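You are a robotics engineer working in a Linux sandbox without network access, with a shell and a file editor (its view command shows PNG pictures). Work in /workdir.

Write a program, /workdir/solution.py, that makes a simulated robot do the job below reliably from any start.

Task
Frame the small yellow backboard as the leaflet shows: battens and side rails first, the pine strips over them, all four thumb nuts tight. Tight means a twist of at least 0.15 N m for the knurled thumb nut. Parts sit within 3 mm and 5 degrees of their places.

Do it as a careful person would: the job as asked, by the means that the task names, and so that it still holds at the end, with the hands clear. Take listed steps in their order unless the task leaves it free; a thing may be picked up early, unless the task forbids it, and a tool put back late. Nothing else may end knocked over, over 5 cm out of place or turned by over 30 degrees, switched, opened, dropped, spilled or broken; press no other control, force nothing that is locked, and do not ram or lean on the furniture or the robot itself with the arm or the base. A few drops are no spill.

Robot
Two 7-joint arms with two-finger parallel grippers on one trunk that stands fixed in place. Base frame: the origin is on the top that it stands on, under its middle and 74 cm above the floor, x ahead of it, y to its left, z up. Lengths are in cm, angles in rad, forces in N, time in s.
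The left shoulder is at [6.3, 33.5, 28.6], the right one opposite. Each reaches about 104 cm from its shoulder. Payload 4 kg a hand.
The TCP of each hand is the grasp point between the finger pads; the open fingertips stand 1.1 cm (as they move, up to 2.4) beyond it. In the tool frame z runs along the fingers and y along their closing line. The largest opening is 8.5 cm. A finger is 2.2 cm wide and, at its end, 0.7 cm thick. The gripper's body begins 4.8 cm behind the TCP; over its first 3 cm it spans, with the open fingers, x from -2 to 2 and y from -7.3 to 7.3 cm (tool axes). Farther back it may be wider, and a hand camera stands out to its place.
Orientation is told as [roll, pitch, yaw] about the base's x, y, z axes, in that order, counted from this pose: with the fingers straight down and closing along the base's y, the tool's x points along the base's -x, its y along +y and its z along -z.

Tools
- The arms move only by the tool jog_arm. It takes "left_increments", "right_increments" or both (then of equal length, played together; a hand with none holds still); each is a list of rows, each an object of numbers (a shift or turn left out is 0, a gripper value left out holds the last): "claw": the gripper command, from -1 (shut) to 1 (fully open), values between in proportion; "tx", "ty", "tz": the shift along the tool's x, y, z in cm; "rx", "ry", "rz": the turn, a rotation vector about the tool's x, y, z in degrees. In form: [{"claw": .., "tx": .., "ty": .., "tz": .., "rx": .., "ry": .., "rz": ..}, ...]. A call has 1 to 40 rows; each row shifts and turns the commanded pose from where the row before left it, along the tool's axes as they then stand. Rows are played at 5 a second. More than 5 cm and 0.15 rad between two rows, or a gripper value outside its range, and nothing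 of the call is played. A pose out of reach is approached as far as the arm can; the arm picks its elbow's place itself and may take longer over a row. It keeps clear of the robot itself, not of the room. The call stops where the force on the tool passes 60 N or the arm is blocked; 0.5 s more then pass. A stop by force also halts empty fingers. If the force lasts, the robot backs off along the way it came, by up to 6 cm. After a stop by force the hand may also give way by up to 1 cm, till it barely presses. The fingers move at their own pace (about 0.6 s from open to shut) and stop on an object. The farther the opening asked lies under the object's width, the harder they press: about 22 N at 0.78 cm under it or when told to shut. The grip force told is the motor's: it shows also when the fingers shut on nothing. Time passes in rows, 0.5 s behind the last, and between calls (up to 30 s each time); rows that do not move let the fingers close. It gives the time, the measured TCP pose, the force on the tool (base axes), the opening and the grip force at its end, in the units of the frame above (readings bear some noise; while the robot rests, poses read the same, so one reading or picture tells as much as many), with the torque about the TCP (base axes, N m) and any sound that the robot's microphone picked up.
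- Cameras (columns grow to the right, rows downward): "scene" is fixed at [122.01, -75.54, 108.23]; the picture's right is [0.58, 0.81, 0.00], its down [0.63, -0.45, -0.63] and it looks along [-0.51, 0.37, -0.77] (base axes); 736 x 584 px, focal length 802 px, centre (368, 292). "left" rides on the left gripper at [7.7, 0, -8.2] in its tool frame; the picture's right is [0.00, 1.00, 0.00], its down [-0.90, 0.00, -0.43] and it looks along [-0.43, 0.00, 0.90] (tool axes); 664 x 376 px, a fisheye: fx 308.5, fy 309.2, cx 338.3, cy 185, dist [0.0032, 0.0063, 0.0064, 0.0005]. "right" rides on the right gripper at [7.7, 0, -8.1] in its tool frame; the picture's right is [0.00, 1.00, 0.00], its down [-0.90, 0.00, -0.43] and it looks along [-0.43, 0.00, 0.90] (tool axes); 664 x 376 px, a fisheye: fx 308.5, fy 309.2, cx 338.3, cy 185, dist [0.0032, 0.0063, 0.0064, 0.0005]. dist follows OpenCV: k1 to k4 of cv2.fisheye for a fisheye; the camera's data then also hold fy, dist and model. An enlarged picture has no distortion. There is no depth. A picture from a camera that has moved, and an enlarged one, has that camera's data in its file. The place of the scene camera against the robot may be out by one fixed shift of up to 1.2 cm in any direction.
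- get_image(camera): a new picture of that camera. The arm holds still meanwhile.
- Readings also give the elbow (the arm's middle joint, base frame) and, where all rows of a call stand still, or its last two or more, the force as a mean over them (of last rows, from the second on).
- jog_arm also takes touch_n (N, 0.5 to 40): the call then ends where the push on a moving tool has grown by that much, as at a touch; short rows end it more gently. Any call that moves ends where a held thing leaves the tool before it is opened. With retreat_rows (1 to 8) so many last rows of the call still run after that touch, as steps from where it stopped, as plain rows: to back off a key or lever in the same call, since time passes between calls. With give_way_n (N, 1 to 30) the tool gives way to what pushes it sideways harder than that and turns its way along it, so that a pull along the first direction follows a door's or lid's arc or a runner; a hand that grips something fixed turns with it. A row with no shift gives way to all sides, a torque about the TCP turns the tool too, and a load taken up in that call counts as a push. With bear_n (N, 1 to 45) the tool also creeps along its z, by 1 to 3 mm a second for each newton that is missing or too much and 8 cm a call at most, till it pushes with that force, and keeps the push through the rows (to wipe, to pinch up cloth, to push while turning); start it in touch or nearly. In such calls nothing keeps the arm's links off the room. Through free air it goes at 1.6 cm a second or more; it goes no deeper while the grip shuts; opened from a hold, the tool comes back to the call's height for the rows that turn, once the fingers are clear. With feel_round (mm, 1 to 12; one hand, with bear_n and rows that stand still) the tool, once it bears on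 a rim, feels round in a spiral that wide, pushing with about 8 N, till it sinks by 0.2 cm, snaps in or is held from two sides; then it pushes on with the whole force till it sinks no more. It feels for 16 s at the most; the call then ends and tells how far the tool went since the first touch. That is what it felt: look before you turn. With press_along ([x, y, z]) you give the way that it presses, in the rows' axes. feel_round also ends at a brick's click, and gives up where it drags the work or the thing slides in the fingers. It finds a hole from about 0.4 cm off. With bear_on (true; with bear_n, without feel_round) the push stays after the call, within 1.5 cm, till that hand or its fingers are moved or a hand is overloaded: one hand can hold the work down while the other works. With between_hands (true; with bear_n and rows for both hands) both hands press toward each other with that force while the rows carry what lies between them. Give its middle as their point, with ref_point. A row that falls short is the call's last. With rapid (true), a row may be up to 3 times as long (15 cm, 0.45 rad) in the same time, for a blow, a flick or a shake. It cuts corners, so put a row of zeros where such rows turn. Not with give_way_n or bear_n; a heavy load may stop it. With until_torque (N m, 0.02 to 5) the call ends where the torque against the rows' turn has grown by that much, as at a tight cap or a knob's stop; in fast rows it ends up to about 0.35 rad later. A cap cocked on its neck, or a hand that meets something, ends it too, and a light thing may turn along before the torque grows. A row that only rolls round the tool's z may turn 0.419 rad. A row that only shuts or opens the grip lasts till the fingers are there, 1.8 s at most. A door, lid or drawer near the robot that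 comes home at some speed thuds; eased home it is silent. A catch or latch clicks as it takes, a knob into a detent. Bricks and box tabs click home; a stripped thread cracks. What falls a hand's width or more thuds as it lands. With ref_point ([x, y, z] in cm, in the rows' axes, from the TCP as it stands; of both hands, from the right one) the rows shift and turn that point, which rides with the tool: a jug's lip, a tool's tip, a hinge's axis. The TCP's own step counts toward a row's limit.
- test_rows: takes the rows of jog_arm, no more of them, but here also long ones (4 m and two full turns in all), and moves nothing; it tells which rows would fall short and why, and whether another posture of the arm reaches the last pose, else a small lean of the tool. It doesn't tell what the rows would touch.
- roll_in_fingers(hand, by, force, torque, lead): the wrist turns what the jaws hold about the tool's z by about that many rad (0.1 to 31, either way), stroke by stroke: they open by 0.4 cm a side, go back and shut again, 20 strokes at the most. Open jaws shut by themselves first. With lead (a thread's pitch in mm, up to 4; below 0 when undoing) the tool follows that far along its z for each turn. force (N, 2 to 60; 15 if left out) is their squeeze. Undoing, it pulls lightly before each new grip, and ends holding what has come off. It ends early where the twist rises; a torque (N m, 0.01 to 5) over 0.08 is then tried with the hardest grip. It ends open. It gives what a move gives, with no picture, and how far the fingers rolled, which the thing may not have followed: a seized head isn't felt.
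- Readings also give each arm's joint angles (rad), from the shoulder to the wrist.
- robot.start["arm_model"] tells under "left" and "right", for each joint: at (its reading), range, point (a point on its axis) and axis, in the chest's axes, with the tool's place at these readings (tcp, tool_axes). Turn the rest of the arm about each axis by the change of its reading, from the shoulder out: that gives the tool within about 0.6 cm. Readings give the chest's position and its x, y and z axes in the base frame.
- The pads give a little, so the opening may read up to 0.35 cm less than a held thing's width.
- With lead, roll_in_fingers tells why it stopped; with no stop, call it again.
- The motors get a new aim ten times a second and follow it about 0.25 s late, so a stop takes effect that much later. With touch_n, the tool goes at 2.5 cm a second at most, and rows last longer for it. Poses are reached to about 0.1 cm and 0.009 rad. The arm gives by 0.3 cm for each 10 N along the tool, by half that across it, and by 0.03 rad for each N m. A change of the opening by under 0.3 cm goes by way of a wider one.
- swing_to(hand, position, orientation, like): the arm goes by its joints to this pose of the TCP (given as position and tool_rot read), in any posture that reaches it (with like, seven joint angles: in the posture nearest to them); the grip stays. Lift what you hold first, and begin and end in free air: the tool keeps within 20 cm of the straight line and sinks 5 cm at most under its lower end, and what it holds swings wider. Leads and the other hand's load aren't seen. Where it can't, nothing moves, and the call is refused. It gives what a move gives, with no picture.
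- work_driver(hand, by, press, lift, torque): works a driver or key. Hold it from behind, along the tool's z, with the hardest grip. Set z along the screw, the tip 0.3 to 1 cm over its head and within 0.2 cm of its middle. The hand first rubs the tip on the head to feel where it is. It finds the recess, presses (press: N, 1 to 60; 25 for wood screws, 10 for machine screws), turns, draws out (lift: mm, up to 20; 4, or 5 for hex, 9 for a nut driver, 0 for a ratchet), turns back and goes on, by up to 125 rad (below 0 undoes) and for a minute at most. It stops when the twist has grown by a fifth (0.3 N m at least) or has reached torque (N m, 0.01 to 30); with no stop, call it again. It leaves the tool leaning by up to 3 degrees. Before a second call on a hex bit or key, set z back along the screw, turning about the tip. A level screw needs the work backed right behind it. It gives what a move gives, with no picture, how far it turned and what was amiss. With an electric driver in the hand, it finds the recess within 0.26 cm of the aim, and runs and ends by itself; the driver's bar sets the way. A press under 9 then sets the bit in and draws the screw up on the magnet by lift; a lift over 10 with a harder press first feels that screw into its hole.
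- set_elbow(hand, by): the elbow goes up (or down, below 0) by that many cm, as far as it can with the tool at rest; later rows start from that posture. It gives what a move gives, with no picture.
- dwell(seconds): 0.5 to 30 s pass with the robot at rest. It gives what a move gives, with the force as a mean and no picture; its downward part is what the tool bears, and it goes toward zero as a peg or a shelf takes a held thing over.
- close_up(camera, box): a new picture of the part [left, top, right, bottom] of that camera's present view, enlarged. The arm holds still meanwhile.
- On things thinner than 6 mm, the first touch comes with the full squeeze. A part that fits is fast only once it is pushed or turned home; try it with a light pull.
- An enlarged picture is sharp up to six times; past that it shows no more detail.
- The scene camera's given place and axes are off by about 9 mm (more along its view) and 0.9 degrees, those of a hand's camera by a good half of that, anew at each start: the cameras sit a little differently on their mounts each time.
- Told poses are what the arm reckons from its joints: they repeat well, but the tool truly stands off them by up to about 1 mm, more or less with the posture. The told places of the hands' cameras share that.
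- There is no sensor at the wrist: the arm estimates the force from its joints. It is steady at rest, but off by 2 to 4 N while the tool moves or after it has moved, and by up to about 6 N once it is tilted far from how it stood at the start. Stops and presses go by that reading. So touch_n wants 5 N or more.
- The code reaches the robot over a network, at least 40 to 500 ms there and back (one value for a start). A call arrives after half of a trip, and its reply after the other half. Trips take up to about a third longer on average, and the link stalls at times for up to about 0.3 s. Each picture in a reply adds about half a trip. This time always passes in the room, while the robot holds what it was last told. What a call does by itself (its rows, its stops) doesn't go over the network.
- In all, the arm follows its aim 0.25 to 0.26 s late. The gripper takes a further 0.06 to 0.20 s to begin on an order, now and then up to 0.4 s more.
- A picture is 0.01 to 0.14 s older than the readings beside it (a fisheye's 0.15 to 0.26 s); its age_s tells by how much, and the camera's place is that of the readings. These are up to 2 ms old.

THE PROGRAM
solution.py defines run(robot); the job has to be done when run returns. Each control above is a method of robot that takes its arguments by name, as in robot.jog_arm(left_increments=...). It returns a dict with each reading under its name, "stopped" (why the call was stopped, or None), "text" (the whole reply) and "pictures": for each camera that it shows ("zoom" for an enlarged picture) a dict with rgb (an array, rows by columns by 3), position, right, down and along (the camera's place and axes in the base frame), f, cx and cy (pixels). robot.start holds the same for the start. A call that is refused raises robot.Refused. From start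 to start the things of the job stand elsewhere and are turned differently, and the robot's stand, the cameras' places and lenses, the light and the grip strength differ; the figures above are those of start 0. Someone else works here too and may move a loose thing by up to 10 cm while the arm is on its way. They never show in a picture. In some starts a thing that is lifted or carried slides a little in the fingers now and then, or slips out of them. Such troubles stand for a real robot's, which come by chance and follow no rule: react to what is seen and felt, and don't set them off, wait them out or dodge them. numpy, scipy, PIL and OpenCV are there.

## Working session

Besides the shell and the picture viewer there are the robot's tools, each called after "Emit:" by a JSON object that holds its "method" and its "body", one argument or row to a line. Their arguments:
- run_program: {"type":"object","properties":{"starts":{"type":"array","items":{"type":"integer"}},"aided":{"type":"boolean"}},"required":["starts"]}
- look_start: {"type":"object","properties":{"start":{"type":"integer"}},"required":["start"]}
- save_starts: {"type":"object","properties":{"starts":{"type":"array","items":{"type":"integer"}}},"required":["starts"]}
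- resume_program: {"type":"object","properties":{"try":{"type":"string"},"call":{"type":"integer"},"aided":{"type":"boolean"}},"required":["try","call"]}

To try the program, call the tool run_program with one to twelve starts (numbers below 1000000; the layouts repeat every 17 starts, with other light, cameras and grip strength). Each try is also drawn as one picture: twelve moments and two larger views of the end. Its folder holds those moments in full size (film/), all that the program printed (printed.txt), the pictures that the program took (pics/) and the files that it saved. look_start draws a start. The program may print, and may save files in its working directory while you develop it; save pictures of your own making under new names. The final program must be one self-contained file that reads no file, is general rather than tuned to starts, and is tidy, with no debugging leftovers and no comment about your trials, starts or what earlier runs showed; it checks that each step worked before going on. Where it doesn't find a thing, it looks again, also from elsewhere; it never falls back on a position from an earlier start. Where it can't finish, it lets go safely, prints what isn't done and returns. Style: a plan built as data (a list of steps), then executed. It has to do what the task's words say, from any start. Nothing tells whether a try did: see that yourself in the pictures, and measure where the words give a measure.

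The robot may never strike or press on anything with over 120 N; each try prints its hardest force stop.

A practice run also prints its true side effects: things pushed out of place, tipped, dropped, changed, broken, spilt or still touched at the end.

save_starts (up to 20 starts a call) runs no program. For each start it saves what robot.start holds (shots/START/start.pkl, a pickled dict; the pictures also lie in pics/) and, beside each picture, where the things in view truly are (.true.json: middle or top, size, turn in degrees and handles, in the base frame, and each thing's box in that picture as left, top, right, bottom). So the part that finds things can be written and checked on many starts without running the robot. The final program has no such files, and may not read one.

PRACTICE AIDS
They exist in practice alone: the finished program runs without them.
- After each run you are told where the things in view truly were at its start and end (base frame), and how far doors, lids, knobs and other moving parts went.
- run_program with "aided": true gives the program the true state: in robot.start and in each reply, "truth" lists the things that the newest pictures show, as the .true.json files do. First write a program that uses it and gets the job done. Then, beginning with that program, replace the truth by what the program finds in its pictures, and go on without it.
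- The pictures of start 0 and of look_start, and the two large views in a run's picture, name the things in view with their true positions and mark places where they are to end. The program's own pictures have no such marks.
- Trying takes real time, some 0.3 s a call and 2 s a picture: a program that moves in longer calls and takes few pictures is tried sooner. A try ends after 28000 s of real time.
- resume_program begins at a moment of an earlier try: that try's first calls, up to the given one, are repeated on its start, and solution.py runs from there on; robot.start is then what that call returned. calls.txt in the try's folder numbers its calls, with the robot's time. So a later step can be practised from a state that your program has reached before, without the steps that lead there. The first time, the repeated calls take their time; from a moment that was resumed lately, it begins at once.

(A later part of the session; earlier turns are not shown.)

Emit:
{"method": "run_program", "body": {
  "starts": [238,239,240,241,242,243,244,245,246,248,251,253],
  "aided": true
}}

```text
start 238: the program ran to its end; ended at 629 s after 388 calls; force stops 0; side effects: none; picture: runs/019_start238/film.png
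truly, at the start (base frame, cm): small yellow backboard middle [53.8, -12.8, 3.4], turned -3.0 degrees; yellow frame batten middle [33.0, -17.0, 1.8], turned 90.0 degrees; yellow frame batten middle [71.0, -17.0, 1.8], turned 90.0 degrees; brown side rail middle [28.2, -9.1, 1.8], turned 86.0 degrees; brown side rail middle [76.5, -17.0, 1.8], turned 90.0 degrees; short pine cover strip middle [22.0, -17.0, 1.5], turned 90.0 degrees; short pine cover strip middle [82.0, -17.0, 1.5], turned 90.0 degrees; long pine cover strip middle [17.0, -23.4, 1.5], turned -86.0 degrees; long pine cover strip middle [90.5, -25.4, 1.5], turned -71.0 degrees; knurled thumb nut middle [43.7, -28.3, 1.5], turned 144.0 degrees; knurled thumb nut middle [27.2, -30.5, 1.5], turned 174.0 degrees; knurled thumb nut middle [66.7, -27.6, 1.5], turned 20.0 degrees; knurled thumb nut middle [58.9, -35.2, 0.6], turned -44.0 degrees; picture frame leaflet middle [53.7, 13.7, 13.3], turned -5.0 degrees; frame work board middle [52.0, -17.0, 0.5], turned 0.0 degrees
truly, at the end (base frame, cm): small yellow backboard middle [53.4, -12.5, 3.4], turned -5.0 degrees; yellow frame batten middle [52.6, -21.3, 2.7], turned 175.0 degrees; yellow frame batten middle [54.2, -3.8, 2.7], turned 175.0 degrees; brown side rail middle [40.7, -11.4, 2.7], turned 85.0 degrees; brown side rail middle [66.2, -13.7, 2.7], turned 85.0 degrees; short pine cover strip middle [66.2, -13.7, 4.2], turned 85.0 degrees; short pine cover strip middle [40.6, -11.5, 4.2], turned 85.0 degrees; long pine cover strip middle [52.6, -21.4, 4.2], turned -5.0 degrees; long pine cover strip middle [54.2, -3.8, 4.2], turned -5.0 degrees; knurled thumb nut middle [39.8, -20.2, 5.9], turned -18.0 degrees; knurled thumb nut middle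 [41.4, -2.6, 6.0], turned 40.0 degrees; knurled thumb nut middle [65.3, -22.4, 6.0], turned -115.0 degrees; knurled thumb nut middle [66.9, -4.9, 5.9], turned -143.0 degrees; frame work board middle [52.0, -17.0, 0.5], turned 0.0 degrees; picture frame leaflet middle [53.7, 13.7, 13.3], turned -5.0 degrees
done 12

start 239: the program ran to its end; ended at 632 s after 372 calls; force stops 0; side effects: none; picture: runs/019_start239/film.png
truly, at the start (base frame, cm): small yellow backboard middle [52.0, -12.5, 3.4], turned 0.0 degrees; yellow frame batten middle [33.0, -17.0, 1.8], turned 90.0 degrees; yellow frame batten middle [71.0, -17.0, 1.8], turned 90.0 degrees; brown side rail middle [27.3, -22.1, 1.8], turned -79.0 degrees; brown side rail middle [76.5, -17.0, 1.8], turned 90.0 degrees; short pine cover strip middle [22.0, -17.0, 1.5], turned 90.0 degrees; short pine cover strip middle [82.0, -17.0, 1.5], turned 90.0 degrees; long pine cover strip middle [16.5, -17.0, 1.5], turned 90.0 degrees; long pine cover strip middle [87.5, -17.0, 1.5], turned 90.0 degrees; knurled thumb nut middle [43.4, -25.6, 1.5], turned 73.0 degrees; knurled thumb nut middle [46.8, -31.9, 1.5], turned -175.0 degrees; knurled thumb nut middle [57.6, -35.3, 0.6], turned 59.0 degrees; knurled thumb nut middle [57.8, -28.1, 1.5], turned 79.0 degrees; picture frame leaflet middle [57.0, 12.2, 13.3], turned 3.0 degrees; frame work board middle [52.0, -17.0, 0.5], turned 0.0 degrees
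truly, at the end (base frame, cm): small yellow backboard middle [51.7, -13.3, 3.4], turned -3.0 degrees; yellow frame batten middle [51.3, -22.2, 2.7], turned -3.0 degrees; yellow frame batten middle [52.2, -4.6, 2.7], turned 177.0 degrees; brown side rail middle [39.0, -12.6, 2.7], turned 87.0 degrees; brown side rail middle [64.5, -14.0, 2.7], turned 87.0 degrees; short pine cover strip middle [38.9, -12.7, 4.2], turned 87.0 degrees; short pine cover strip middle [64.5, -14.0, 4.2], turned 87.0 degrees; long pine cover strip middle [52.2, -4.6, 4.2], turned -3.0 degrees; long pine cover strip middle [51.3, -22.1, 4.2], turned -3.0 degrees; knurled thumb nut middle [39.4, -3.9, 5.9], turned 5.0 degrees; knurled thumb nut middle [38.4, -21.4, 5.9], turned 30.0 degrees; knurled thumb nut middle [64.0, -22.8, 5.9], turned -43.0 degrees; knurled thumb nut middle [64.9, -5.2, 6.0], turned -27.0 degrees; frame work board middle [52.0, -17.0, 0.5], turned 0.0 degrees; picture frame leaflet middle [57.0, 12.2, 13.3], turned 3.0 degrees
done 12

start 240: the program ran to its end; ended at 721 s after 440 calls; force stops 0; side effects: none; picture: runs/019_start240/film.png
truly, at the start (base frame, cm): small yellow backboard middle [52.0, -12.5, 3.4], turned 0.0 degrees; yellow frame batten middle [33.0, -17.0, 1.8], turned 90.0 degrees; yellow frame batten middle [71.0, -17.0, 1.8], turned 90.0 degrees; brown side rail middle [27.5, -17.0, 1.8], turned 90.0 degrees; brown side rail middle [76.2, -18.5, 1.8], turned 95.0 degrees; short pine cover strip middle [22.0, -17.0, 1.5], turned 90.0 degrees; short pine cover strip middle [82.0, -17.0, 1.5], turned 90.0 degrees; long pine cover strip middle [10.4, -15.2, 1.2], turned -89.0 degrees; long pine cover strip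 middle [92.4, -14.3, 1.4], turned -74.0 degrees; knurled thumb nut middle [39.1, -35.7, 0.6], turned 124.0 degrees; knurled thumb nut middle [32.4, -35.2, 0.6], turned -121.0 degrees; knurled thumb nut middle [67.3, -35.7, 0.6], turned 120.0 degrees; knurled thumb nut middle [61.3, -30.5, 1.5], turned 83.0 degrees; picture frame leaflet middle [58.5, 14.6, 13.3], turned 5.0 degrees; frame work board middle [52.0, -17.0, 0.5], turned 0.0 degrees
truly, at the end (base frame, cm): small yellow backboard middle [52.1, -12.4, 3.4], turned 0.0 degrees; yellow frame batten middle [52.1, -21.2, 2.7], turned 0.0 degrees; yellow frame batten middle [52.0, -3.6, 2.7], turned -180.0 degrees; brown side rail middle [39.3, -12.5, 2.7], turned -90.0 degrees; brown side rail middle [64.9, -12.4, 2.7], turned 90.0 degrees; short pine cover strip middle [39.2, -12.5, 4.2], turned 90.0 degrees; short pine cover strip middle [64.9, -12.4, 4.2], turned 90.0 degrees; long pine cover strip middle [52.1, -3.6, 4.2], turned -180.0 degrees; long pine cover strip middle [52.2, -21.2, 4.2], turned 0.0 degrees; knurled thumb nut middle [39.2, -3.7, 6.0], turned 48.0 degrees; knurled thumb nut middle [39.3, -21.3, 5.9], turned 137.0 degrees; knurled thumb nut middle [64.9, -21.2, 6.0], turned 3.0 degrees; knurled thumb nut middle [64.8, -3.6, 6.0], turned -53.0 degrees; frame work board middle [52.0, -17.0, 0.5], turned 0.0 degrees
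fit nut: the part slipped out of the fingers
done 12

start 241: the program ran to its end; ended at 1463 s after 817 calls; force stops 0; side effects: frame nut2 on the floor; picture: runs/019_start241/film.png
truly, at the start (base frame, cm): small yellow backboard middle [52.0, -12.5, 3.4], turned 0.0 degrees; yellow frame batten middle [33.0, -17.0, 1.8], turned 90.0 degrees; yellow frame batten middle [71.0, -17.0, 1.8], turned 90.0 degrees; brown side rail middle [27.5, -17.0, 1.8], turned 90.0 degrees; brown side rail middle [76.5, -17.0, 1.8], turned 90.0 degrees; short pine cover strip middle [22.0, -17.0, 1.5], turned 90.0 degrees; short pine cover strip middle [82.0, -17.0, 1.5], turned 90.0 degrees; long pine cover strip middle [15.1, -13.0, 1.5], turned 92.0 degrees; long pine cover strip middle [88.5, -13.1, 1.5], turned -79.0 degrees; knurled thumb nut middle [41.6, -33.7, 1.1], turned -163.0 degrees; knurled thumb nut middle [43.8, -27.9, 1.5], turned 119.0 degrees; knurled thumb nut middle [71.1, -36.1, 0.6], turned -172.0 degrees; knurled thumb nut middle [61.8, -34.3, 1.2], turned 0.0 degrees; picture frame leaflet middle [44.5, 16.3, 13.3], turned -1.0 degrees; frame work board middle [52.0, -17.0, 0.5], turned 0.0 degrees
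truly, at the end (base frame, cm): small yellow backboard middle [51.9, -12.2, 3.4], turned -1.0 degrees; yellow frame batten middle [52.0, -3.4, 2.7], turned -1.0 degrees; yellow frame batten middle [51.8, -21.0, 2.7], turned 179.0 degrees; brown side rail middle [39.2, -12.1, 2.7], turned 89.0 degrees; brown side rail middle [64.8, -12.3, 2.7], turned 89.0 degrees; short pine cover strip middle [64.8, -12.4, 4.2], turned 90.0 degrees; short pine cover strip middle [39.1, -12.1, 4.2], turned 89.0 degrees; long pine cover strip middle [51.8, -20.9, 4.2], turned -1.0 degrees; long pine cover strip middle [52.1, -3.3, 4.2], turned 180.0 degrees; knurled thumb nut middle [39.0, -20.9, 5.9], turned -59.0 degrees; knurled thumb nut middle [64.6, -21.1, 5.9], turned 24.0 degrees; knurled thumb nut middle [32.7, -24.0, -73.4], turned 141.0 degrees; knurled thumb nut middle [64.8, -3.5, 5.9], turned 25.0 degrees; frame work board middle [52.0, -17.0, 0.5], turned 0.0 degrees; picture frame leaflet middle [44.5, 16.3, 13.3], turned -1.0 degrees
fit nut: the part slipped out of the fingers
fit nut: there is no way to take the nut
fit nut: the nut is no longer where it was
fit nut: the nut is no longer where it was
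fit nut: the nut is no longer where it was
fit nut: the nut is no longer where it was
fit nut: the nut is no longer where it was
fit nut: the nut is no longer where it was
fit nut: the nut is no longer where it was
fit nut: no nut is in sight
fit nut: the nut is no longer where it was
done 11

start 242: the program ran to its end; ended at 578 s after 355 calls; force stops 0; side effects: none; picture: runs/019_start242/film.png
truly, at the start (base frame, cm): small yellow backboard middle [52.0, -12.5, 3.4], turned 0.0 degrees; yellow frame batten middle [33.0, -17.0, 1.8], turned 90.0 degrees; yellow frame batten middle [71.0, -17.0, 1.8], turned 90.0 degrees; brown side rail middle [27.5, -17.0, 1.8], turned 90.0 degrees; brown side rail middle [76.5, -17.0, 1.8], turned 90.0 degrees; short pine cover strip middle [22.0, -17.0, 1.5], turned 90.0 degrees; short pine cover strip middle [82.3, -24.8, 1.5], turned 96.0 degrees; long pine cover strip middle [16.5, -17.0, 1.5], turned 90.0 degrees; long pine cover strip middle [97.2, -14.8, 1.2], turned 147.0 degrees; knurled thumb nut middle [41.4, -35.3, 0.6], turned -152.0 degrees; knurled thumb nut middle [49.4, -25.9, 1.5], turned -110.0 degrees; knurled thumb nut middle [61.3, -31.2, 1.5], turned 38.0 degrees; knurled thumb nut middle [66.2, -30.4, 1.5], turned -166.0 degrees; picture frame leaflet middle [44.1, 15.4, 13.3], turned 8.0 degrees; frame work board middle [52.0, -17.0, 0.5], turned 0.0 degrees
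truly, at the end (base frame, cm): small yellow backboard middle [52.1, -12.4, 3.4], turned 0.0 degrees; yellow frame batten middle [52.0, -21.2, 2.7], turned 0.0 degrees; yellow frame batten middle [52.1, -3.6, 2.7], turned 180.0 degrees; brown side rail middle [39.3, -12.4, 2.7], turned -90.0 degrees; brown side rail middle [64.8, -12.5, 2.7], turned 90.0 degrees; short pine cover strip middle [39.2, -12.5, 4.2], turned 90.0 degrees; short pine cover strip middle [64.9, -12.5, 4.2], turned 90.0 degrees; long pine cover strip middle [52.1, -3.6, 4.2], turned 0.0 degrees; long pine cover strip middle [52.1, -21.2, 4.2], turned 180.0 degrees; knurled thumb nut middle [39.3, -21.2, 5.9], turned 124.0 degrees; knurled thumb nut middle [39.3, -3.6, 5.9], turned -174.0 degrees; knurled thumb nut middle [64.9, -21.3, 5.9], turned -126.0 degrees; knurled thumb nut middle [64.9, -3.7, 5.9], turned 36.0 degrees; frame work board middle [52.0, -17.0, 0.5], turned 0.0 degrees; picture frame leaflet middle [44.1, 15.4, 13.3], turned 8.0 degrees
done 12

start 243: the program ran to its end; ended at 799 s after 533 calls; force stops 0; side effects: none; picture: runs/019_start243/film.png
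truly, at the start (base frame, cm): small yellow backboard middle [52.0, -12.5, 3.4], turned 0.0 degrees; yellow frame batten middle [33.0, -17.0, 1.8], turned 90.0 degrees; yellow frame batten middle [71.0, -17.0, 1.8], turned 90.0 degrees; brown side rail middle [27.5, -17.0, 1.8], turned 90.0 degrees; brown side rail middle [76.5, -17.0, 1.8], turned 90.0 degrees; short pine cover strip middle [22.0, -17.0, 1.5], turned 90.0 degrees; short pine cover strip middle [83.5, -9.9, 1.5], turned 71.0 degrees; long pine cover strip middle [10.7, -14.9, 1.2], turned -84.0 degrees; long pine cover strip middle [90.8, -11.9, 1.5], turned -91.0 degrees; knurled thumb nut middle [52.9, -36.0, 0.6], turned -16.0 degrees; knurled thumb nut middle [28.7, -31.9, 1.5], turned -52.0 degrees; knurled thumb nut middle [55.5, -28.2, 1.5], turned 0.0 degrees; knurled thumb nut middle [62.3, -31.9, 1.5], turned -62.0 degrees; picture frame leaflet middle [55.0, 13.8, 13.3], turned -3.0 degrees; frame work board middle [52.0, -17.0, 0.5], turned 0.0 degrees
truly, at the end (base frame, cm): small yellow backboard middle [52.1, -12.5, 3.4], turned 0.0 degrees; yellow frame batten middle [52.0, -21.3, 2.7], turned 0.0 degrees; yellow frame batten middle [52.1, -3.7, 2.7], turned 180.0 degrees; brown side rail middle [39.2, -12.5, 2.7], turned -90.0 degrees; brown side rail middle [64.8, -12.6, 2.7], turned 90.0 degrees; short pine cover strip middle [39.2, -12.5, 4.2], turned 90.0 degrees; short pine cover strip middle [64.9, -12.6, 4.2], turned 90.0 degrees; long pine cover strip middle [52.1, -21.3, 4.2], turned 180.0 degrees; long pine cover strip middle [52.1, -3.7, 4.2], turned 180.0 degrees; knurled thumb nut middle [39.2, -21.3, 5.9], turned -97.0 degrees; knurled thumb nut middle [64.8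, -21.4, 5.9], turned 154.0 degrees; knurled thumb nut middle [39.3, -3.7, 5.9], turned -129.0 degrees; knurled thumb nut middle [64.9, -3.8, 5.9], turned 149.0 degrees; frame work board middle [52.1, -17.0, 0.5], turned 0.0 degrees; picture frame leaflet middle [55.0, 13.8, 13.3], turned -3.0 degrees
fit long strip: the long strip sits askew in the fingers
fit long strip: the long strip sits askew in the fingers
fit nut: the part slipped out of the fingers
done 12

start 244: the program ran to its end; ended at 591 s after 396 calls; force stops 0; side effects: none; picture: runs/019_start244/film.png
truly, at the start (base frame, cm): small yellow backboard middle [52.0, -12.5, 3.4], turned 0.0 degrees; yellow frame batten middle [33.0, -17.0, 1.8], turned 90.0 degrees; yellow frame batten middle [71.0, -17.0, 1.8], turned 90.0 degrees; brown side rail middle [27.5, -17.0, 1.8], turned 90.0 degrees; brown side rail middle [76.6, -24.6, 1.8], turned -98.0 degrees; short pine cover strip middle [22.8, -20.1, 1.5], turned 96.0 degrees; short pine cover strip middle [82.0, -17.0, 1.5], turned 90.0 degrees; long pine cover strip middle [14.0, -9.1, 1.5], turned -102.0 degrees; long pine cover strip middle [98.5, -14.4, 0.6], turned 100.0 degrees; knurled thumb nut middle [43.6, -30.8, 1.5], turned 104.0 degrees; knurled thumb nut middle [36.7, -35.7, 0.6], turned 128.0 degrees; knurled thumb nut middle [69.1, -36.0, 0.6], turned 5.0 degrees; knurled thumb nut middle [54.8, -32.1, 1.5], turned 161.0 degrees; picture frame leaflet middle [58.9, 14.4, 13.3], turned -6.0 degrees; frame work board middle [52.0, -17.0, 0.5], turned 0.0 degrees
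truly, at the end (base frame, cm): small yellow backboard middle [51.9, -12.5, 3.4], turned 0.0 degrees; yellow frame batten middle [51.9, -21.3, 2.7], turned 0.0 degrees; yellow frame batten middle [51.9, -3.6, 2.7], turned -180.0 degrees; brown side rail middle [39.1, -12.5, 2.7], turned -89.0 degrees; brown side rail middle [64.7, -12.5, 2.7], turned -90.0 degrees; short pine cover strip middle [39.1, -12.5, 4.2], turned 90.0 degrees; short pine cover strip middle [64.7, -12.4, 4.2], turned 90.0 degrees; long pine cover strip middle [51.9, -3.6, 4.2], turned -180.0 degrees; long pine cover strip middle [52.0, -21.2, 4.2], turned 0.0 degrees; knurled thumb nut middle [39.1, -3.7, 5.9], turned -40.0 degrees; knurled thumb nut middle [39.1, -21.3, 6.0], turned 30.0 degrees; knurled thumb nut middle [64.7, -21.2, 5.9], turned -128.0 degrees; knurled thumb nut middle [64.7, -3.6, 5.9], turned 12.0 degrees; frame work board middle [52.0, -17.0, 0.5], turned 0.0 degrees
done 12

start 245: the program ran to its end; ended at 779 s after 463 calls; force stops 0; side effects: none; picture: runs/019_start245/film.png
truly, at the start (base frame, cm): small yellow backboard middle [52.0, -12.5, 3.4], turned 0.0 degrees; yellow frame batten middle [33.0, -17.0, 1.8], turned 90.0 degrees; yellow frame batten middle [71.0, -17.0, 1.8], turned 90.0 degrees; brown side rail middle [27.5, -17.0, 1.8], turned 90.0 degrees; brown side rail middle [76.5, -17.0, 1.8], turned 90.0 degrees; short pine cover strip middle [22.0, -17.0, 1.5], turned 90.0 degrees; short pine cover strip middle [83.3, -22.7, 1.5], turned 89.0 degrees; long pine cover strip middle [8.8, -13.1, 0.6], turned 85.0 degrees; long pine cover strip middle [92.5, -13.8, 1.4], turned 76.0 degrees; knurled thumb nut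 middle [46.6, -33.7, 1.1], turned -173.0 degrees; knurled thumb nut middle [41.8, -34.2, 1.2], turned -175.0 degrees; knurled thumb nut middle [67.6, -35.5, 0.6], turned -90.0 degrees; knurled thumb nut middle [62.5, -32.0, 1.5], turned -55.0 degrees; picture frame leaflet middle [57.4, 15.7, 13.3], turned -11.0 degrees; frame work board middle [52.0, -17.0, 0.5], turned 0.0 degrees
truly, at the end (base frame, cm): small yellow backboard middle [52.1, -12.4, 3.4], turned 0.0 degrees; yellow frame batten middle [52.1, -21.2, 2.7], turned 0.0 degrees; yellow frame batten middle [52.1, -3.6, 2.7], turned -180.0 degrees; brown side rail middle [39.3, -12.4, 2.7], turned -90.0 degrees; brown side rail middle [64.9, -12.4, 2.7], turned 90.0 degrees; short pine cover strip middle [39.2, -12.4, 4.2], turned 90.0 degrees; short pine cover strip middle [64.9, -12.4, 4.2], turned 90.0 degrees; long pine cover strip middle [52.1, -3.6, 4.2], turned 0.0 degrees; long pine cover strip middle [52.1, -21.3, 4.2], turned 0.0 degrees; knurled thumb nut middle [39.3, -21.3, 5.9], turned -46.0 degrees; knurled thumb nut middle [64.9, -21.2, 5.9], turned 51.0 degrees; knurled thumb nut middle [64.9, -3.6, 5.9], turned 174.0 degrees; knurled thumb nut middle [39.3, -3.7, 5.9], turned -175.0 degrees; frame work board middle [52.0, -17.0, 0.5], turned 0.0 degrees
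fit side rail: the fingers met something on the way to the side rail
fit short strip: the fingers missed the short strip
done 12

start 246: the program ran to its end; ended at 756 s after 424 calls; force stops 0; side effects: none; picture: runs/019_start246/film.png
truly, at the start (base frame, cm): small yellow backboard middle [52.0, -12.5, 3.4], turned 0.0 degrees; yellow frame batten middle [33.0, -17.0, 1.8], turned 90.0 degrees; yellow frame batten middle [71.0, -17.0, 1.8], turned 90.0 degrees; brown side rail middle [27.5, -17.0, 1.8], turned 90.0 degrees; brown side rail middle [76.5, -17.0, 1.8], turned 90.0 degrees; short pine cover strip middle [23.0, -22.4, 1.5], turned -85.0 degrees; short pine cover strip middle [82.0, -17.0, 1.5], turned 90.0 degrees; long pine cover strip middle [15.2, -11.7, 1.5], turned 102.0 degrees; long pine cover strip middle [97.8, -22.2, 1.1], turned 125.0 degrees; knurled thumb nut middle [45.3, -26.0, 1.5], turned 34.0 degrees; knurled thumb nut middle [50.6, -30.3, 1.5], turned 37.0 degrees; knurled thumb nut middle [56.5, -29.6, 1.5], turned 109.0 degrees; knurled thumb nut middle [77.9, -32.4, 1.5], turned 6.0 degrees; picture frame leaflet middle [51.3, 16.5, 13.3], turned 6.0 degrees; frame work board middle [52.0, -17.0, 0.5], turned 0.0 degrees
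truly, at the end (base frame, cm): small yellow backboard middle [51.9, -12.5, 3.4], turned 0.0 degrees; yellow frame batten middle [51.9, -21.3, 2.7], turned 0.0 degrees; yellow frame batten middle [52.0, -3.7, 2.7], turned 180.0 degrees; brown side rail middle [39.1, -12.5, 2.7], turned -90.0 degrees; brown side rail middle [64.7, -12.6, 2.7], turned 90.0 degrees; short pine cover strip middle [39.1, -12.5, 4.2], turned -90.0 degrees; short pine cover strip middle [64.7, -12.6, 4.2], turned 90.0 degrees; long pine cover strip middle [52.0, -3.7, 4.2], turned 180.0 degrees; long pine cover strip middle [51.9, -21.3, 4.2], turned 180.0 degrees; knurled thumb nut middle [39.1, -3.6, 5.9], turned 151.0 degrees; knurled thumb nut middle [39.0, -21.2, 5.9], turned -105.0 degrees; knurled thumb nut middle [64.7, -3.7, 5.9], turned -55.0 degrees; knurled thumb nut middle [64.6, -21.3, 5.9], turned -175.0 degrees; frame work board middle [52.0, -17.0, 0.5], turned 0.0 degrees; picture frame leaflet middle [51.3, 16.5, 13.3], turned 6.0 degrees
fit long strip: the long strip sits askew in the fingers
done 12

start 248: the program ran to its end; ended at 606 s after 376 calls; force stops 0; side effects: none; picture: runs/019_start248/film.png
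truly, at the start (base frame, cm): small yellow backboard middle [52.0, -12.5, 3.4], turned 0.0 degrees; yellow frame batten middle [33.0, -17.0, 1.8], turned 90.0 degrees; yellow frame batten middle [71.0, -17.0, 1.8], turned 90.0 degrees; brown side rail middle [27.5, -17.0, 1.8], turned 90.0 degrees; brown side rail middle [76.5, -17.0, 1.8], turned 90.0 degrees; short pine cover strip middle [21.4, -10.0, 1.5], turned 97.0 degrees; short pine cover strip middle [82.0, -17.0, 1.5], turned 90.0 degrees; long pine cover strip middle [16.5, -17.0, 1.5], turned 90.0 degrees; long pine cover strip middle [91.5, -11.7, 1.5], turned 68.0 degrees; knurled thumb nut middle [37.7, -27.4, 1.5], turned 120.0 degrees; knurled thumb nut middle [50.4, -32.5, 1.5], turned 131.0 degrees; knurled thumb nut middle [65.2, -31.2, 1.5], turned -28.0 degrees; knurled thumb nut middle [58.8, -35.9, 0.6], turned 157.0 degrees; picture frame leaflet middle [52.1, 13.8, 13.3], turned -5.0 degrees; frame work board middle [52.0, -17.0, 0.5], turned 0.0 degrees
truly, at the end (base frame, cm): small yellow backboard middle [51.9, -12.6, 3.4], turned 0.0 degrees; yellow frame batten middle [51.9, -21.4, 2.7], turned 0.0 degrees; yellow frame batten middle [51.9, -3.8, 2.7], turned -180.0 degrees; brown side rail middle [39.1, -12.7, 2.7], turned -90.0 degrees; brown side rail middle [64.7, -12.5, 2.7], turned 90.0 degrees; short pine cover strip middle [39.1, -12.7, 4.2], turned 90.0 degrees; short pine cover strip middle [64.7, -12.5, 4.2], turned 90.0 degrees; long pine cover strip middle [51.9, -3.9, 4.2], turned 0.0 degrees; long pine cover strip middle [52.0, -21.4, 4.2], turned 1.0 degrees; knurled thumb nut middle [39.0, -3.9, 6.0], turned -61.0 degrees; knurled thumb nut middle [39.1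, -21.5, 6.0], turned -15.0 degrees; knurled thumb nut middle [64.6, -3.7, 6.0], turned 171.0 degrees; knurled thumb nut middle [64.7, -21.3, 6.0], turned 21.0 degrees; frame work board middle [52.0, -17.0, 0.5], turned 0.0 degrees; picture frame leaflet middle [52.1, 13.8, 13.3], turned -5.0 degrees
done 12

start 251: the program ran to its end; ended at 739 s after 452 calls; force stops 0; side effects: none; picture: runs/019_start251/film.png
truly, at the start (base frame, cm): small yellow backboard middle [52.0, -12.5, 3.4], turned 0.0 degrees; yellow frame batten middle [33.0, -17.0, 1.8], turned 90.0 degrees; yellow frame batten middle [70.4, -35.2, 0.9], turned 178.0 degrees; brown side rail middle [27.5, -17.0, 1.8], turned 90.0 degrees; brown side rail middle [74.8, -10.1, 1.8], turned 93.0 degrees; short pine cover strip middle [22.0, -17.0, 1.5], turned 90.0 degrees; short pine cover strip middle [81.4, -8.9, 1.5], turned -102.0 degrees; long pine cover strip middle [7.6, -17.7, 1.3], turned 175.0 degrees; long pine cover strip middle [87.5, -17.0, 1.5], turned 90.0 degrees; knurled thumb nut middle [22.2, -29.8, 1.5], turned -110.0 degrees; knurled thumb nut middle [44.5, -32.1, 1.5], turned -5.0 degrees; knurled thumb nut middle [68.5, -29.5, 1.5], turned -87.0 degrees; knurled thumb nut middle [73.6, -21.0, 1.5], turned 74.0 degrees; picture frame leaflet middle [42.2, 14.3, 13.3], turned -3.0 degrees; frame work board middle [52.0, -17.0, 0.5], turned 0.0 degrees
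truly, at the end (base frame, cm): small yellow backboard middle [52.0, -12.6, 3.4], turned 0.0 degrees; yellow frame batten middle [52.1, -3.7, 2.7], turned 180.0 degrees; yellow frame batten middle [52.1, -21.4, 2.7], turned 180.0 degrees; brown side rail middle [39.3, -12.5, 2.7], turned -90.0 degrees; brown side rail middle [64.8, -12.6, 2.7], turned 90.0 degrees; short pine cover strip middle [39.2, -12.6, 4.2], turned 90.0 degrees; short pine cover strip middle [64.9, -12.5, 4.2], turned -90.0 degrees; long pine cover strip middle [52.1, -3.7, 4.2], turned 0.0 degrees; long pine cover strip middle [52.0, -21.4, 4.2], turned 0.0 degrees; knurled thumb nut middle [64.8, -21.4, 5.9], turned 168.0 degrees; knurled thumb nut middle [39.2, -3.7, 5.9], turned -131.0 degrees; knurled thumb nut middle [39.2, -21.3, 6.0], turned 119.0 degrees; knurled thumb nut middle [64.8, -3.8, 5.9], turned -71.0 degrees; frame work board middle [52.0, -17.0, 0.5], turned 0.0 degrees; picture frame leaflet middle [42.2, 14.3, 13.3], turned -3.0 degrees
fit nut: the part slipped out of the fingers
done 12

start 253: the program ran to its end; ended at 636 s after 400 calls; force stops 0; side effects: none; picture: runs/019_start253/film.png
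truly, at the start (base frame, cm): small yellow backboard middle [52.9, -12.5, 3.4], turned 2.0 degrees; yellow frame batten middle [34.0, -17.6, 1.8], turned 92.0 degrees; yellow frame batten middle [72.0, -16.5, 1.8], turned 92.0 degrees; brown side rail middle [28.5, -17.7, 1.8], turned 92.0 degrees; brown side rail middle [77.5, -16.3, 1.8], turned 92.0 degrees; short pine cover strip middle [23.0, -17.9, 1.5], turned 92.0 degrees; short pine cover strip middle [95.9, -13.1, 1.1], turned -70.0 degrees; long pine cover strip middle [17.1, -22.8, 1.5], turned 90.0 degrees; long pine cover strip middle [87.7, -10.2, 1.5], turned 97.0 degrees; knurled thumb nut middle [46.3, -26.2, 1.5], turned 1.0 degrees; knurled thumb nut middle [39.6, -34.4, 0.8], turned 74.0 degrees; knurled thumb nut middle [54.3, -28.3, 1.5], turned 176.0 degrees; knurled thumb nut middle [62.8, -31.6, 1.5], turned -82.0 degrees; picture frame leaflet middle [60.8, 12.7, 13.3], turned 0.0 degrees; frame work board middle [53.0, -17.0, 0.5], turned 2.0 degrees
truly, at the end (base frame, cm): small yellow backboard middle [53.2, -12.0, 3.4], turned 0.0 degrees; yellow frame batten middle [53.2, -20.8, 2.7], turned 0.0 degrees; yellow frame batten middle [53.2, -3.2, 2.7], turned -180.0 degrees; brown side rail middle [40.4, -12.1, 2.7], turned -90.0 degrees; brown side rail middle [66.0, -12.0, 2.7], turned 90.0 degrees; short pine cover strip middle [40.4, -12.1, 4.2], turned 90.0 degrees; short pine cover strip middle [66.0, -12.1, 4.2], turned -90.0 degrees; long pine cover strip middle [53.2, -3.2, 4.2], turned -180.0 degrees; long pine cover strip middle [53.2, -20.9, 4.2], turned -180.0 degrees; knurled thumb nut middle [40.4, -3.2, 5.9], turned -58.0 degrees; knurled thumb nut middle [66.0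, -20.8, 6.0], turned -23.0 degrees; knurled thumb nut middle [66.0, -3.2, 6.0], turned 23.0 degrees; knurled thumb nut middle [40.4, -20.8, 5.9], turned 118.0 degrees; frame work board middle [53.0, -17.0, 0.5], turned 2.0 degrees; picture frame leaflet middle [60.8, 12.7, 13.3], turned 0.0 degrees
done 12
```

```bash
cd /workdir; grep -n "STEP\|!!\|END" runs/019_start241/out.txt | cut -c1-150 | sed -n 8,30p; cat dev/lg.sh
```

```text
306:=== STEP 7 fit long strip attempt 0 after call 216
376:=== STEP 8 fit nut attempt 0 after call 269
395: !! line_up the part slipped out of the fingers
396: !! carry_out the part slipped out of the fingers
397:=== STEP 8 fit nut attempt 1 after call 283
479:=== STEP 9 fit nut attempt 0 after call 345
564:=== STEP 10 fit nut attempt 0 after call 412
625:=== STEP 11 fit nut attempt 0 after call 459
636: !! pick there is no way to take the nut
637: !! carry_out there is no way to take the nut
638:=== STEP 11 fit nut attempt 1 after call 465
690: !! pick the nut is no longer where it was
691: !! carry_out the nut is no longer where it was
692:=== STEP 11 fit nut attempt 2 after call 504
755: !! pick the nut is no longer where it was
756: !! carry_out the nut is no longer where it was
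757:=== STEP 11 fit nut attempt 3 after call 551
809: !! pick the nut is no longer where it was
810: !! carry_out the nut is no longer where it was
811:=== STEP 11 fit nut attempt 4 after call 590
864: !! pick the nut is no longer where it was
865: !! carry_out the nut is no longer where it was
866:=== STEP 11 fit nut attempt 5 after call 630
#!/bin/bash
# compact log: dev/lg.sh run [from] [to]
sed -n "${2:-1},${3:-9999}p" runs/$1/out.txt | grep -v -E "PIC|jog_1  |search  missing \[\]|held before" | sed -E 's/ q\[[^]]*\]//; s/ Mz[-0-9.]+//; s/stopped in row ([0-9]+) \(right hand\): the force on the tool changed.*/TOUCH\1/; s/^   //; s/\/[0-9]+ / /' | cut -c1-${W:-200}
```

```bash
cd /workdir; W=170 dev/lg.sh 019_start241 376 440 | grep -v "^#.* jog_[0-9]*  .*o8.5"; echo ...; W=170 dev/lg.sh 019_start241 479 530;  echo ...; W=190 dev/lg.sh 019_start241 625 691 | grep -v "^#"
```

```text
=== STEP 8 fit nut attempt 0 after call 269
 grasp nut[71.1,-36.12,0.61] h-2.6 T0 s0.69 -> c0.0 [71.1,-36.12,2.66] yaw150.0 l0.0 r0.0 d65 o3.7 skew0 x0.0
 recheck nut[71.17,-36.11,0.6] h-2.6 T0 s0.94
 grasp nut[71.17,-36.11,0.6] h-2.6 T0 s0.94 -> c0.0 [71.17,-36.11,2.65] yaw150.0 l-0.0 r0.0 d65 o3.7 skew0 x0.0
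#275 jog_4  [71.16,-36.03,5.66] yaw150.1 l-0.1 r0.1 d66 F[1.,3.,0.] o3.73 t425 
#276 jog_2  [71.23,-36.11,5.65] yaw150.2 l-0.1 r0.1 d66 F[1.,0.,0.] o3.73 t426 
#277 jog_7 {'touch_n': 9.0} [71.12,-36.12,2.58] yaw149.7 l-0.0 r-0.4 d65 F[0.,1.,0.] o3.73 t428 
#278 jog_2  [71.15,-36.1,2.65] yaw149.7 l0.1 r-0.4 d65 F[0.,1.,0.] o2.48 t429 
#279 jog_6  [71.12,-36.13,3.82] yaw149.7 l0.1 r-0.4 d65 F[2.,1.,0.] o2.48 t431 
#280 jog_4  [71.11,-36.14,5.66] yaw149.7 l0.1 r-0.4 d66 F[0.,0.,-1.] o2.48 t432 
 held [0.09,0.02,1.99] rot[0.6,0.6,-27.7] s0.89 handy=True
#283 jog_13  [68.39,-30.94,10.06] yaw157.2 l-0.0 r0.1 d64 F[-1.,1.,-2.] o0.00 t435 heard: thud | stopped in row 7 (right hand): the held thing left the tool; the commande
 !! line_up the part slipped out of the fingers
 !! carry_out the part slipped out of the fingers
=== STEP 8 fit nut attempt 1 after call 283
#284 jog_2  [68.41,-31.13,10.03] yaw157.1 l0.1 r0.2 d64 F[0.,0.,-2.] o3.40 t436 
#285 jog_6  [68.4,-31.12,15.07] yaw157.1 l0.1 r0.2 d65 F[0.,1.,-1.] o3.40 t438 
#287 swin {'position': [52, -26, 30], 'orientation': [0, 0, 1.5707963267948966], 'like': [0.15, 0.45, 0, 1.4, 0, 1.3, -1.7]} [51.98,-25.98,30.08] yaw89.9 l-0.0 r0.2 d57 F
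 overlook backboard[51.96,-12.24,1.84] h179.5 T0 s0.79
 SIGHT none
 search nut[43.78,-27.91,1.5] h-4.2 T0 s0.93; nut[41.63,-33.62,1.14] h0.7 T50 s0.85; nut[61.77,-34.22,1.27] h-0.0 T90 s0.87; nut[43.38,-4.65,3.19] h-0.6 T65 s0.57 missing
SURVEY mount[0.45,-0.284,0.9,-0.003,0.006,0.] backboard[51.93,-12.23,1.86] h179.5 T0 s0.80 work board[51.92,-17.02,0.87] h0.0 T0 s0.74
  nut[43.78,-27.91,1.5] h-4.2 T0 s0.93
  nut[41.63,-33.62,1.14] h0.7 T50 s0.85
  nut[61.77,-34.22,1.27] h-0.0 T90 s0.87
  nut[43.38,-4.65,3.19] h-0.6 T65 s0.57
 MISSED nut[32.7,-24.,-73.4] yaw141.0 T180
 GHOST nut[43.38,-4.65,3.19] h-0.6 T65 s0.57
 grasp nut[43.78,-27.91,1.5] h-4.2 T0 s0.93 -> c0.0 [43.78,-27.91,3.55] yaw105.0 l0.0 r0.0 d39 o4.3 skew0 x0.0
...
=== STEP 9 fit nut attempt 0 after call 345
 grasp nut[41.66,-33.69,1.14] h0.8 T50 s0.95 -> c2.7 [41.69,-35.04,2.68] yaw271.4 l40.4 r0.0 d42 o4.3 skew0 x0.0
#347 jog_16  [41.83,-42.16,13.06] yaw271.7 l40.7 r0.5 d47 F[4.,-2.,-2.] o8.51 t564 
 recheck nut[41.6,-33.69,1.13] h0.7 T49 s0.94
 grasp nut[41.6,-33.69,1.13] h0.7 T49 s0.94 -> c2.4 [41.63,-35.01,2.69] yaw271.6 l39.3 r0.0 d42 o4.3 skew0 x0.0
#351 jog_4  [41.6,-35.06,5.65] yaw271.4 l39.2 r-0.6 d42 F[0.,-1.,-1.] o4.36 t567 
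#352 jog_7 {'touch_n': 9.0} [41.69,-35.03,2.74] yaw271.9 l39.3 r0.3 d42 F[3.,-1.,0.] o4.36 t569 
#353 jog_2  [41.7,-35.02,2.72] yaw271.5 l39.2 r0.4 d42 F[3.,0.,2.] o2.32 t570 
#354 jog_6  [41.66,-35.01,3.93] yaw271.5 l39.2 r0.4 d42 F[1.,-2.,-1.] o2.32 t572 
#355 jog_4  [41.63,-35.07,5.74] yaw271.5 l39.2 r0.4 d42 F[4.,-1.,-2.] o2.32 t573 
 held [0.13,-0.01,2.07] rot[-8.3,7.8,-88.2] s0.94 handy=False
#359 jog_11  [41.74,-30.36,6.11] yaw315.1 l-10.0 r-0.4 d34 F[2.,0.,-1.] o2.32 t578 
#360 jog_8 {'touch_n': 6.0} [41.8,-30.37,3.62] yaw315.1 l-10.5 r-0.5 d33 F[1.,0.,4.] o2.32 t580 
#361 jog_2  [41.79,-30.37,3.61] yaw315.1 l-10.4 r-0.5 d33 F[1.,0.,1.] o3.73 t581 
#362 jog_8  [41.39,-29.95,8.52] yaw315.1 l-10.5 r-0.4 d34 F[0.,2.,0.] o3.73 t584 
 set down nut[41.96,-30.57,1.5] h43.5 T0 s0.94
 grasp nut[41.96,-30.57,1.5] h43.5 T0 s0.94 -> c0.0 [41.96,-30.57,3.55] yaw300.0 l-0.0 r0.0 d37 o4.3 skew0 x0.0
#364 set_ {'by': 15} [41.39,-29.94,8.51] yaw315.1 l-10.4 r-0.4 d34 F[-2.,1.,1.] o3.73 t586 
#365 jog_4  [41.98,-30.55,16.6] yaw300.2 l-0.1 r0.2 d41 F[0.,0.,1.] o8.51 t587 
 recheck nut[42.04,-30.58,1.47] h43.3 T0 s0.95
 grasp nut[42.04,-30.58,1.47] h43.3 T0 s0.95 -> c0.0 [42.04,-30.58,3.52] yaw300.0 l-0.0 r-0.0 d37 o4.3 skew0 x0.0
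#369 jog_4  [42.09,-30.52,6.55] yaw299.9 l-0.0 r0.0 d37 F[0.,0.,0.] o4.28 t591 
#370 jog_8 {'touch_n': 9.0} [42.01,-30.55,3.44] yaw299.9 l0.1 r-0.1 d37 F[0.,0.,1.] o4.28 t593 
#371 jog_2  [42.05,-30.57,3.44] yaw299.9 l0.1 r0.0 d37 F[0.,0.,1.] o2.48 t594 
#372 jog_6  [42.03,-30.6,4.61] yaw299.9 l0.1 r0.0 d37 F[-1.,0.,-2.] o2.32 t596 
#373 jog_4  [42.08,-30.61,6.43] yaw299.9 l0.1 r0.0 d37 F[-1.,-1.,-4.] o2.32 t598 
 held [-0.01,0.,1.75] rot[0.9,0.6,76.6] s0.95 handy=False
#378 jog_8 {'touch_n': 6.0} [41.91,-30.54,3.35] yaw299.9 l-0.8 r0.2 d36 F[-1.,1.,0.] o2.32 t602 
#379 jog_2  [41.96,-30.59,3.35] yaw300.3 l-1.1 r0.3 d36 F[0.,-1.,-1.] o3.73 t603 
#380 jog_8  [41.9,-30.53,8.29] yaw300.2 l-1.1 r0.3 d37 F[0.,1.,-1.] o3.73 t605 
 set down nut[41.93,-30.57,1.5] h43.3 T0 s0.95
 grasp nut[41.93,-30.57,1.5] h43.3 T0 s0.95 -> c0.0 [41.93,-30.57,3.55] yaw300.0 l-0.0 r0.0 d37 o4.3 skew0 x0.0
#382 jog_2  [41.89,-30.51,16.55] yaw299.8 l-0.0 r0.1 d41 F[0.,-2.,1.] o8.51 t607 
 recheck nut[41.95,-30.56,1.47] h43.4 T0 s0.93
 grasp nut[41.95,-30.56,1.47] h43.4 T0 s0.93 -> c0.0 [41.95,-30.56,3.52] yaw300.0 l0.0 r-0.0 d37 o4.3 skew0 x-0.0
#386 jog_4  [41.98,-30.62,6.52] yaw300.3 l0.2 r-0.2 d37 F[0.,-1.,0.] o4.32 t609 
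...
=== STEP 11 fit nut attempt 0 after call 459
 NO GRASP nut[43.38,-4.65,3.19] h-0.6 T65 s0.57
 recheck nut[43.38,-4.65,3.19] h-0.6 T65 s0.00
 search nut[56.39,-4.25,1.29] h178.8 T75 s0.66 missing []
 NO GRASP nut[56.39,-4.25,1.29] h178.8 T75 s0.66
 !! pick there is no way to take the nut
 !! carry_out there is no way to take the nut
=== STEP 11 fit nut attempt 1 after call 465
 overlook backboard[51.94,-12.2,1.85] h179.5 T0 s0.68
 SIGHT none
 search nut[43.1,-4.62,3.19] h0.1 T65 s0.62 missing []
SURVEY mount[0.45,-0.284,0.9,-0.003,0.006,0.] backboard[51.92,-12.19,1.87] h179.4 T0 s0.72 work board[51.94,-17.03,0.86] h0.0 T0 s0.74
  nut[43.1,-4.62,3.19] h0.1 T65 s0.62
 MISSED nut[39.,-20.9,5.9] yaw-59.0 T0
 MISSED nut[32.7,-24.,-73.4] yaw141.0 T180
 GHOST nut[43.1,-4.62,3.19] h0.1 T65 s0.62
 NO GRASP nut[43.1,-4.62,3.19] h0.1 T65 s0.62
 recheck nut[43.1,-4.62,3.19] h0.1 T65 s0.00
 search  missing ['nut']
 search  missing ['nut']
 !! pick the nut is no longer where it was
 !! carry_out the nut is no longer where it was
```

```bash
cd /workdir; for r in 019_start240 019_start243 019_start251 016_start70 016_start77 016_start79 016_start80 013_start53 013_start57 013_start58 013_start60; do python3 - $r <<'E'
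import sys,re
L=open(f'runs/{sys.argv[1]}/out.txt').read().split('\n'); step=''
for i,l in enumerate(L):
    if 'STEP' in l: step=l
    if 'left the tool' in l and 'nut' in step:
        prev=[x for x in L[i-6:i] if 'jog' in x and 'jog_1 ' not in x][-1]
        sv=next((k for k in range(i,len(L)) if L[k].startswith('SURVEY')),None)
        nuts=[x.strip() for x in L[sv+1:sv+8] if x.startswith(('  nut',' MISSED',' GHOST'))] if sv else []
        f=lambda x:re.sub(r' yaw.*? o',' o',x.strip())[:60]+' '+''.join(re.findall(r'thud|row \d+',x))
        print(sys.argv[1],f(prev),'=>',f(l),'\n      ','; '.join(n[:38] for n in nuts))
E
done
```

```text
019_start240 #348 jog_7  [32.45,-35.18,3.94] o0.00 q[-0.1,0.5,0.,2.4,0.,0  => #349 jog_4  [32.45,-35.18,3.92] o0.00 q[-0.1,0.5,0.,2.4,0.,0 row 1 
       nut[67.35,-35.67,0.62] h10.9 T0 s0.93; nut[32.55,-35.19,0.62] h-0.5 T0 s0.90; MISSED nut[39.2,-3.6,6.] yaw48.0 T0; MISSED nut[64.8,-3.6,6.] yaw-53.0 T0
019_start243 #418 jog_4  [52.93,-35.99,5.63] o2.40 q[-0.2,0.7,-0.2,1.7,0.  => #421 jog_14  [40.83,-24.37,10.07] o0.00 q[0.,0.5,-0.4,2.1,0. row 12 
       nut[48.43,-31.48,1.48] h-1.2 T0 s0.95; nut[28.76,-31.87,1.47] h0.1 T0 s0.95; MISSED nut[39.2,-3.7,5.9] yaw-129.0 T0
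019_start251 #389 jog_4  [34.25,-30.65,6.54] o2.45 q[-0.1,0.4,-0.3,2.4,0.  => #392 jog_15  [48.35,-25.81,8.21] o0.00 q[-0.1,0.6,-0.3,1.9,0 row 9 
       nut[38.4,-29.14,1.47] h-0.0 T0 s0.93; MISSED nut[39.2,-3.7,5.9] yaw-131.0 T0; MISSED nut[39.2,-21.3,6.] yaw119.0 T0
016_start79 #258 jog_4  [46.75,-35.79,5.71] o2.48 q[0.,0.6,0.1,2.,-0.1,0  => #261 jog_18  [41.17,-18.18,10.08] o0.00 q[0.3,0.5,-0.1,2.,0. row 13 
       nut[44.38,-27.74,1.49] h-0.1 T0 s0.94; nut[63.62,-31.36,1.49] h-3.4 T0 s0.94; nut[56.56,-36.13,0.59] h-0.3 T0 s0.94; nut[11.27,-17.98,1.05] h-115.5 T44 s0.
016_start79 #651 jog_4  [11.07,-18.47,5.95] o0.00 q[0.5,0.6,-0.3,2.4,-0.  => #652 jog_1  [11.06,-18.48,5.94] o0.00 q[0.5,0.6,-0.3,2.4,-0. row 1 
       nut[10.83,-18.38,0.81] h-88.1 T24 s0.8; MISSED nut[39.2,-6.1,5.9] yaw6.0 T0; MISSED nut[39.4,-23.7,5.9] yaw-63.0 T0; MISSED nut[64.8,-5.9,5.9] yaw-147.0 T0
016_start79 #725 jog_4  [17.7,-6.61,6.54] o2.48 q[1.1,0.4,-0.1,2.3,0.1,0  => #728 jog_23  [60.15,-21.87,9.18] o0.00 q[0.3,0.8,0.1,1.4,-0. row 22 
       nut[50.28,-18.25,2.39] h-1.7 T0 s0.96; MISSED nut[39.2,-6.1,5.9] yaw6.0 T0; MISSED nut[39.4,-23.7,5.9] yaw-63.0 T0; MISSED nut[64.8,-5.9,5.9] yaw-147.0 T0
013_start58 #512 jog_4  [35.71,-28.61,6.61] o2.48 q[0.5,0.5,0.4,2.3,-0.4  => #515 jog_16  [52.54,-23.62,8.95] o0.00 q[0.4,0.6,0.3,1.7,-0. row 11 
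       nut[42.92,-26.76,1.47] h-0.2 T0 s0.84
```

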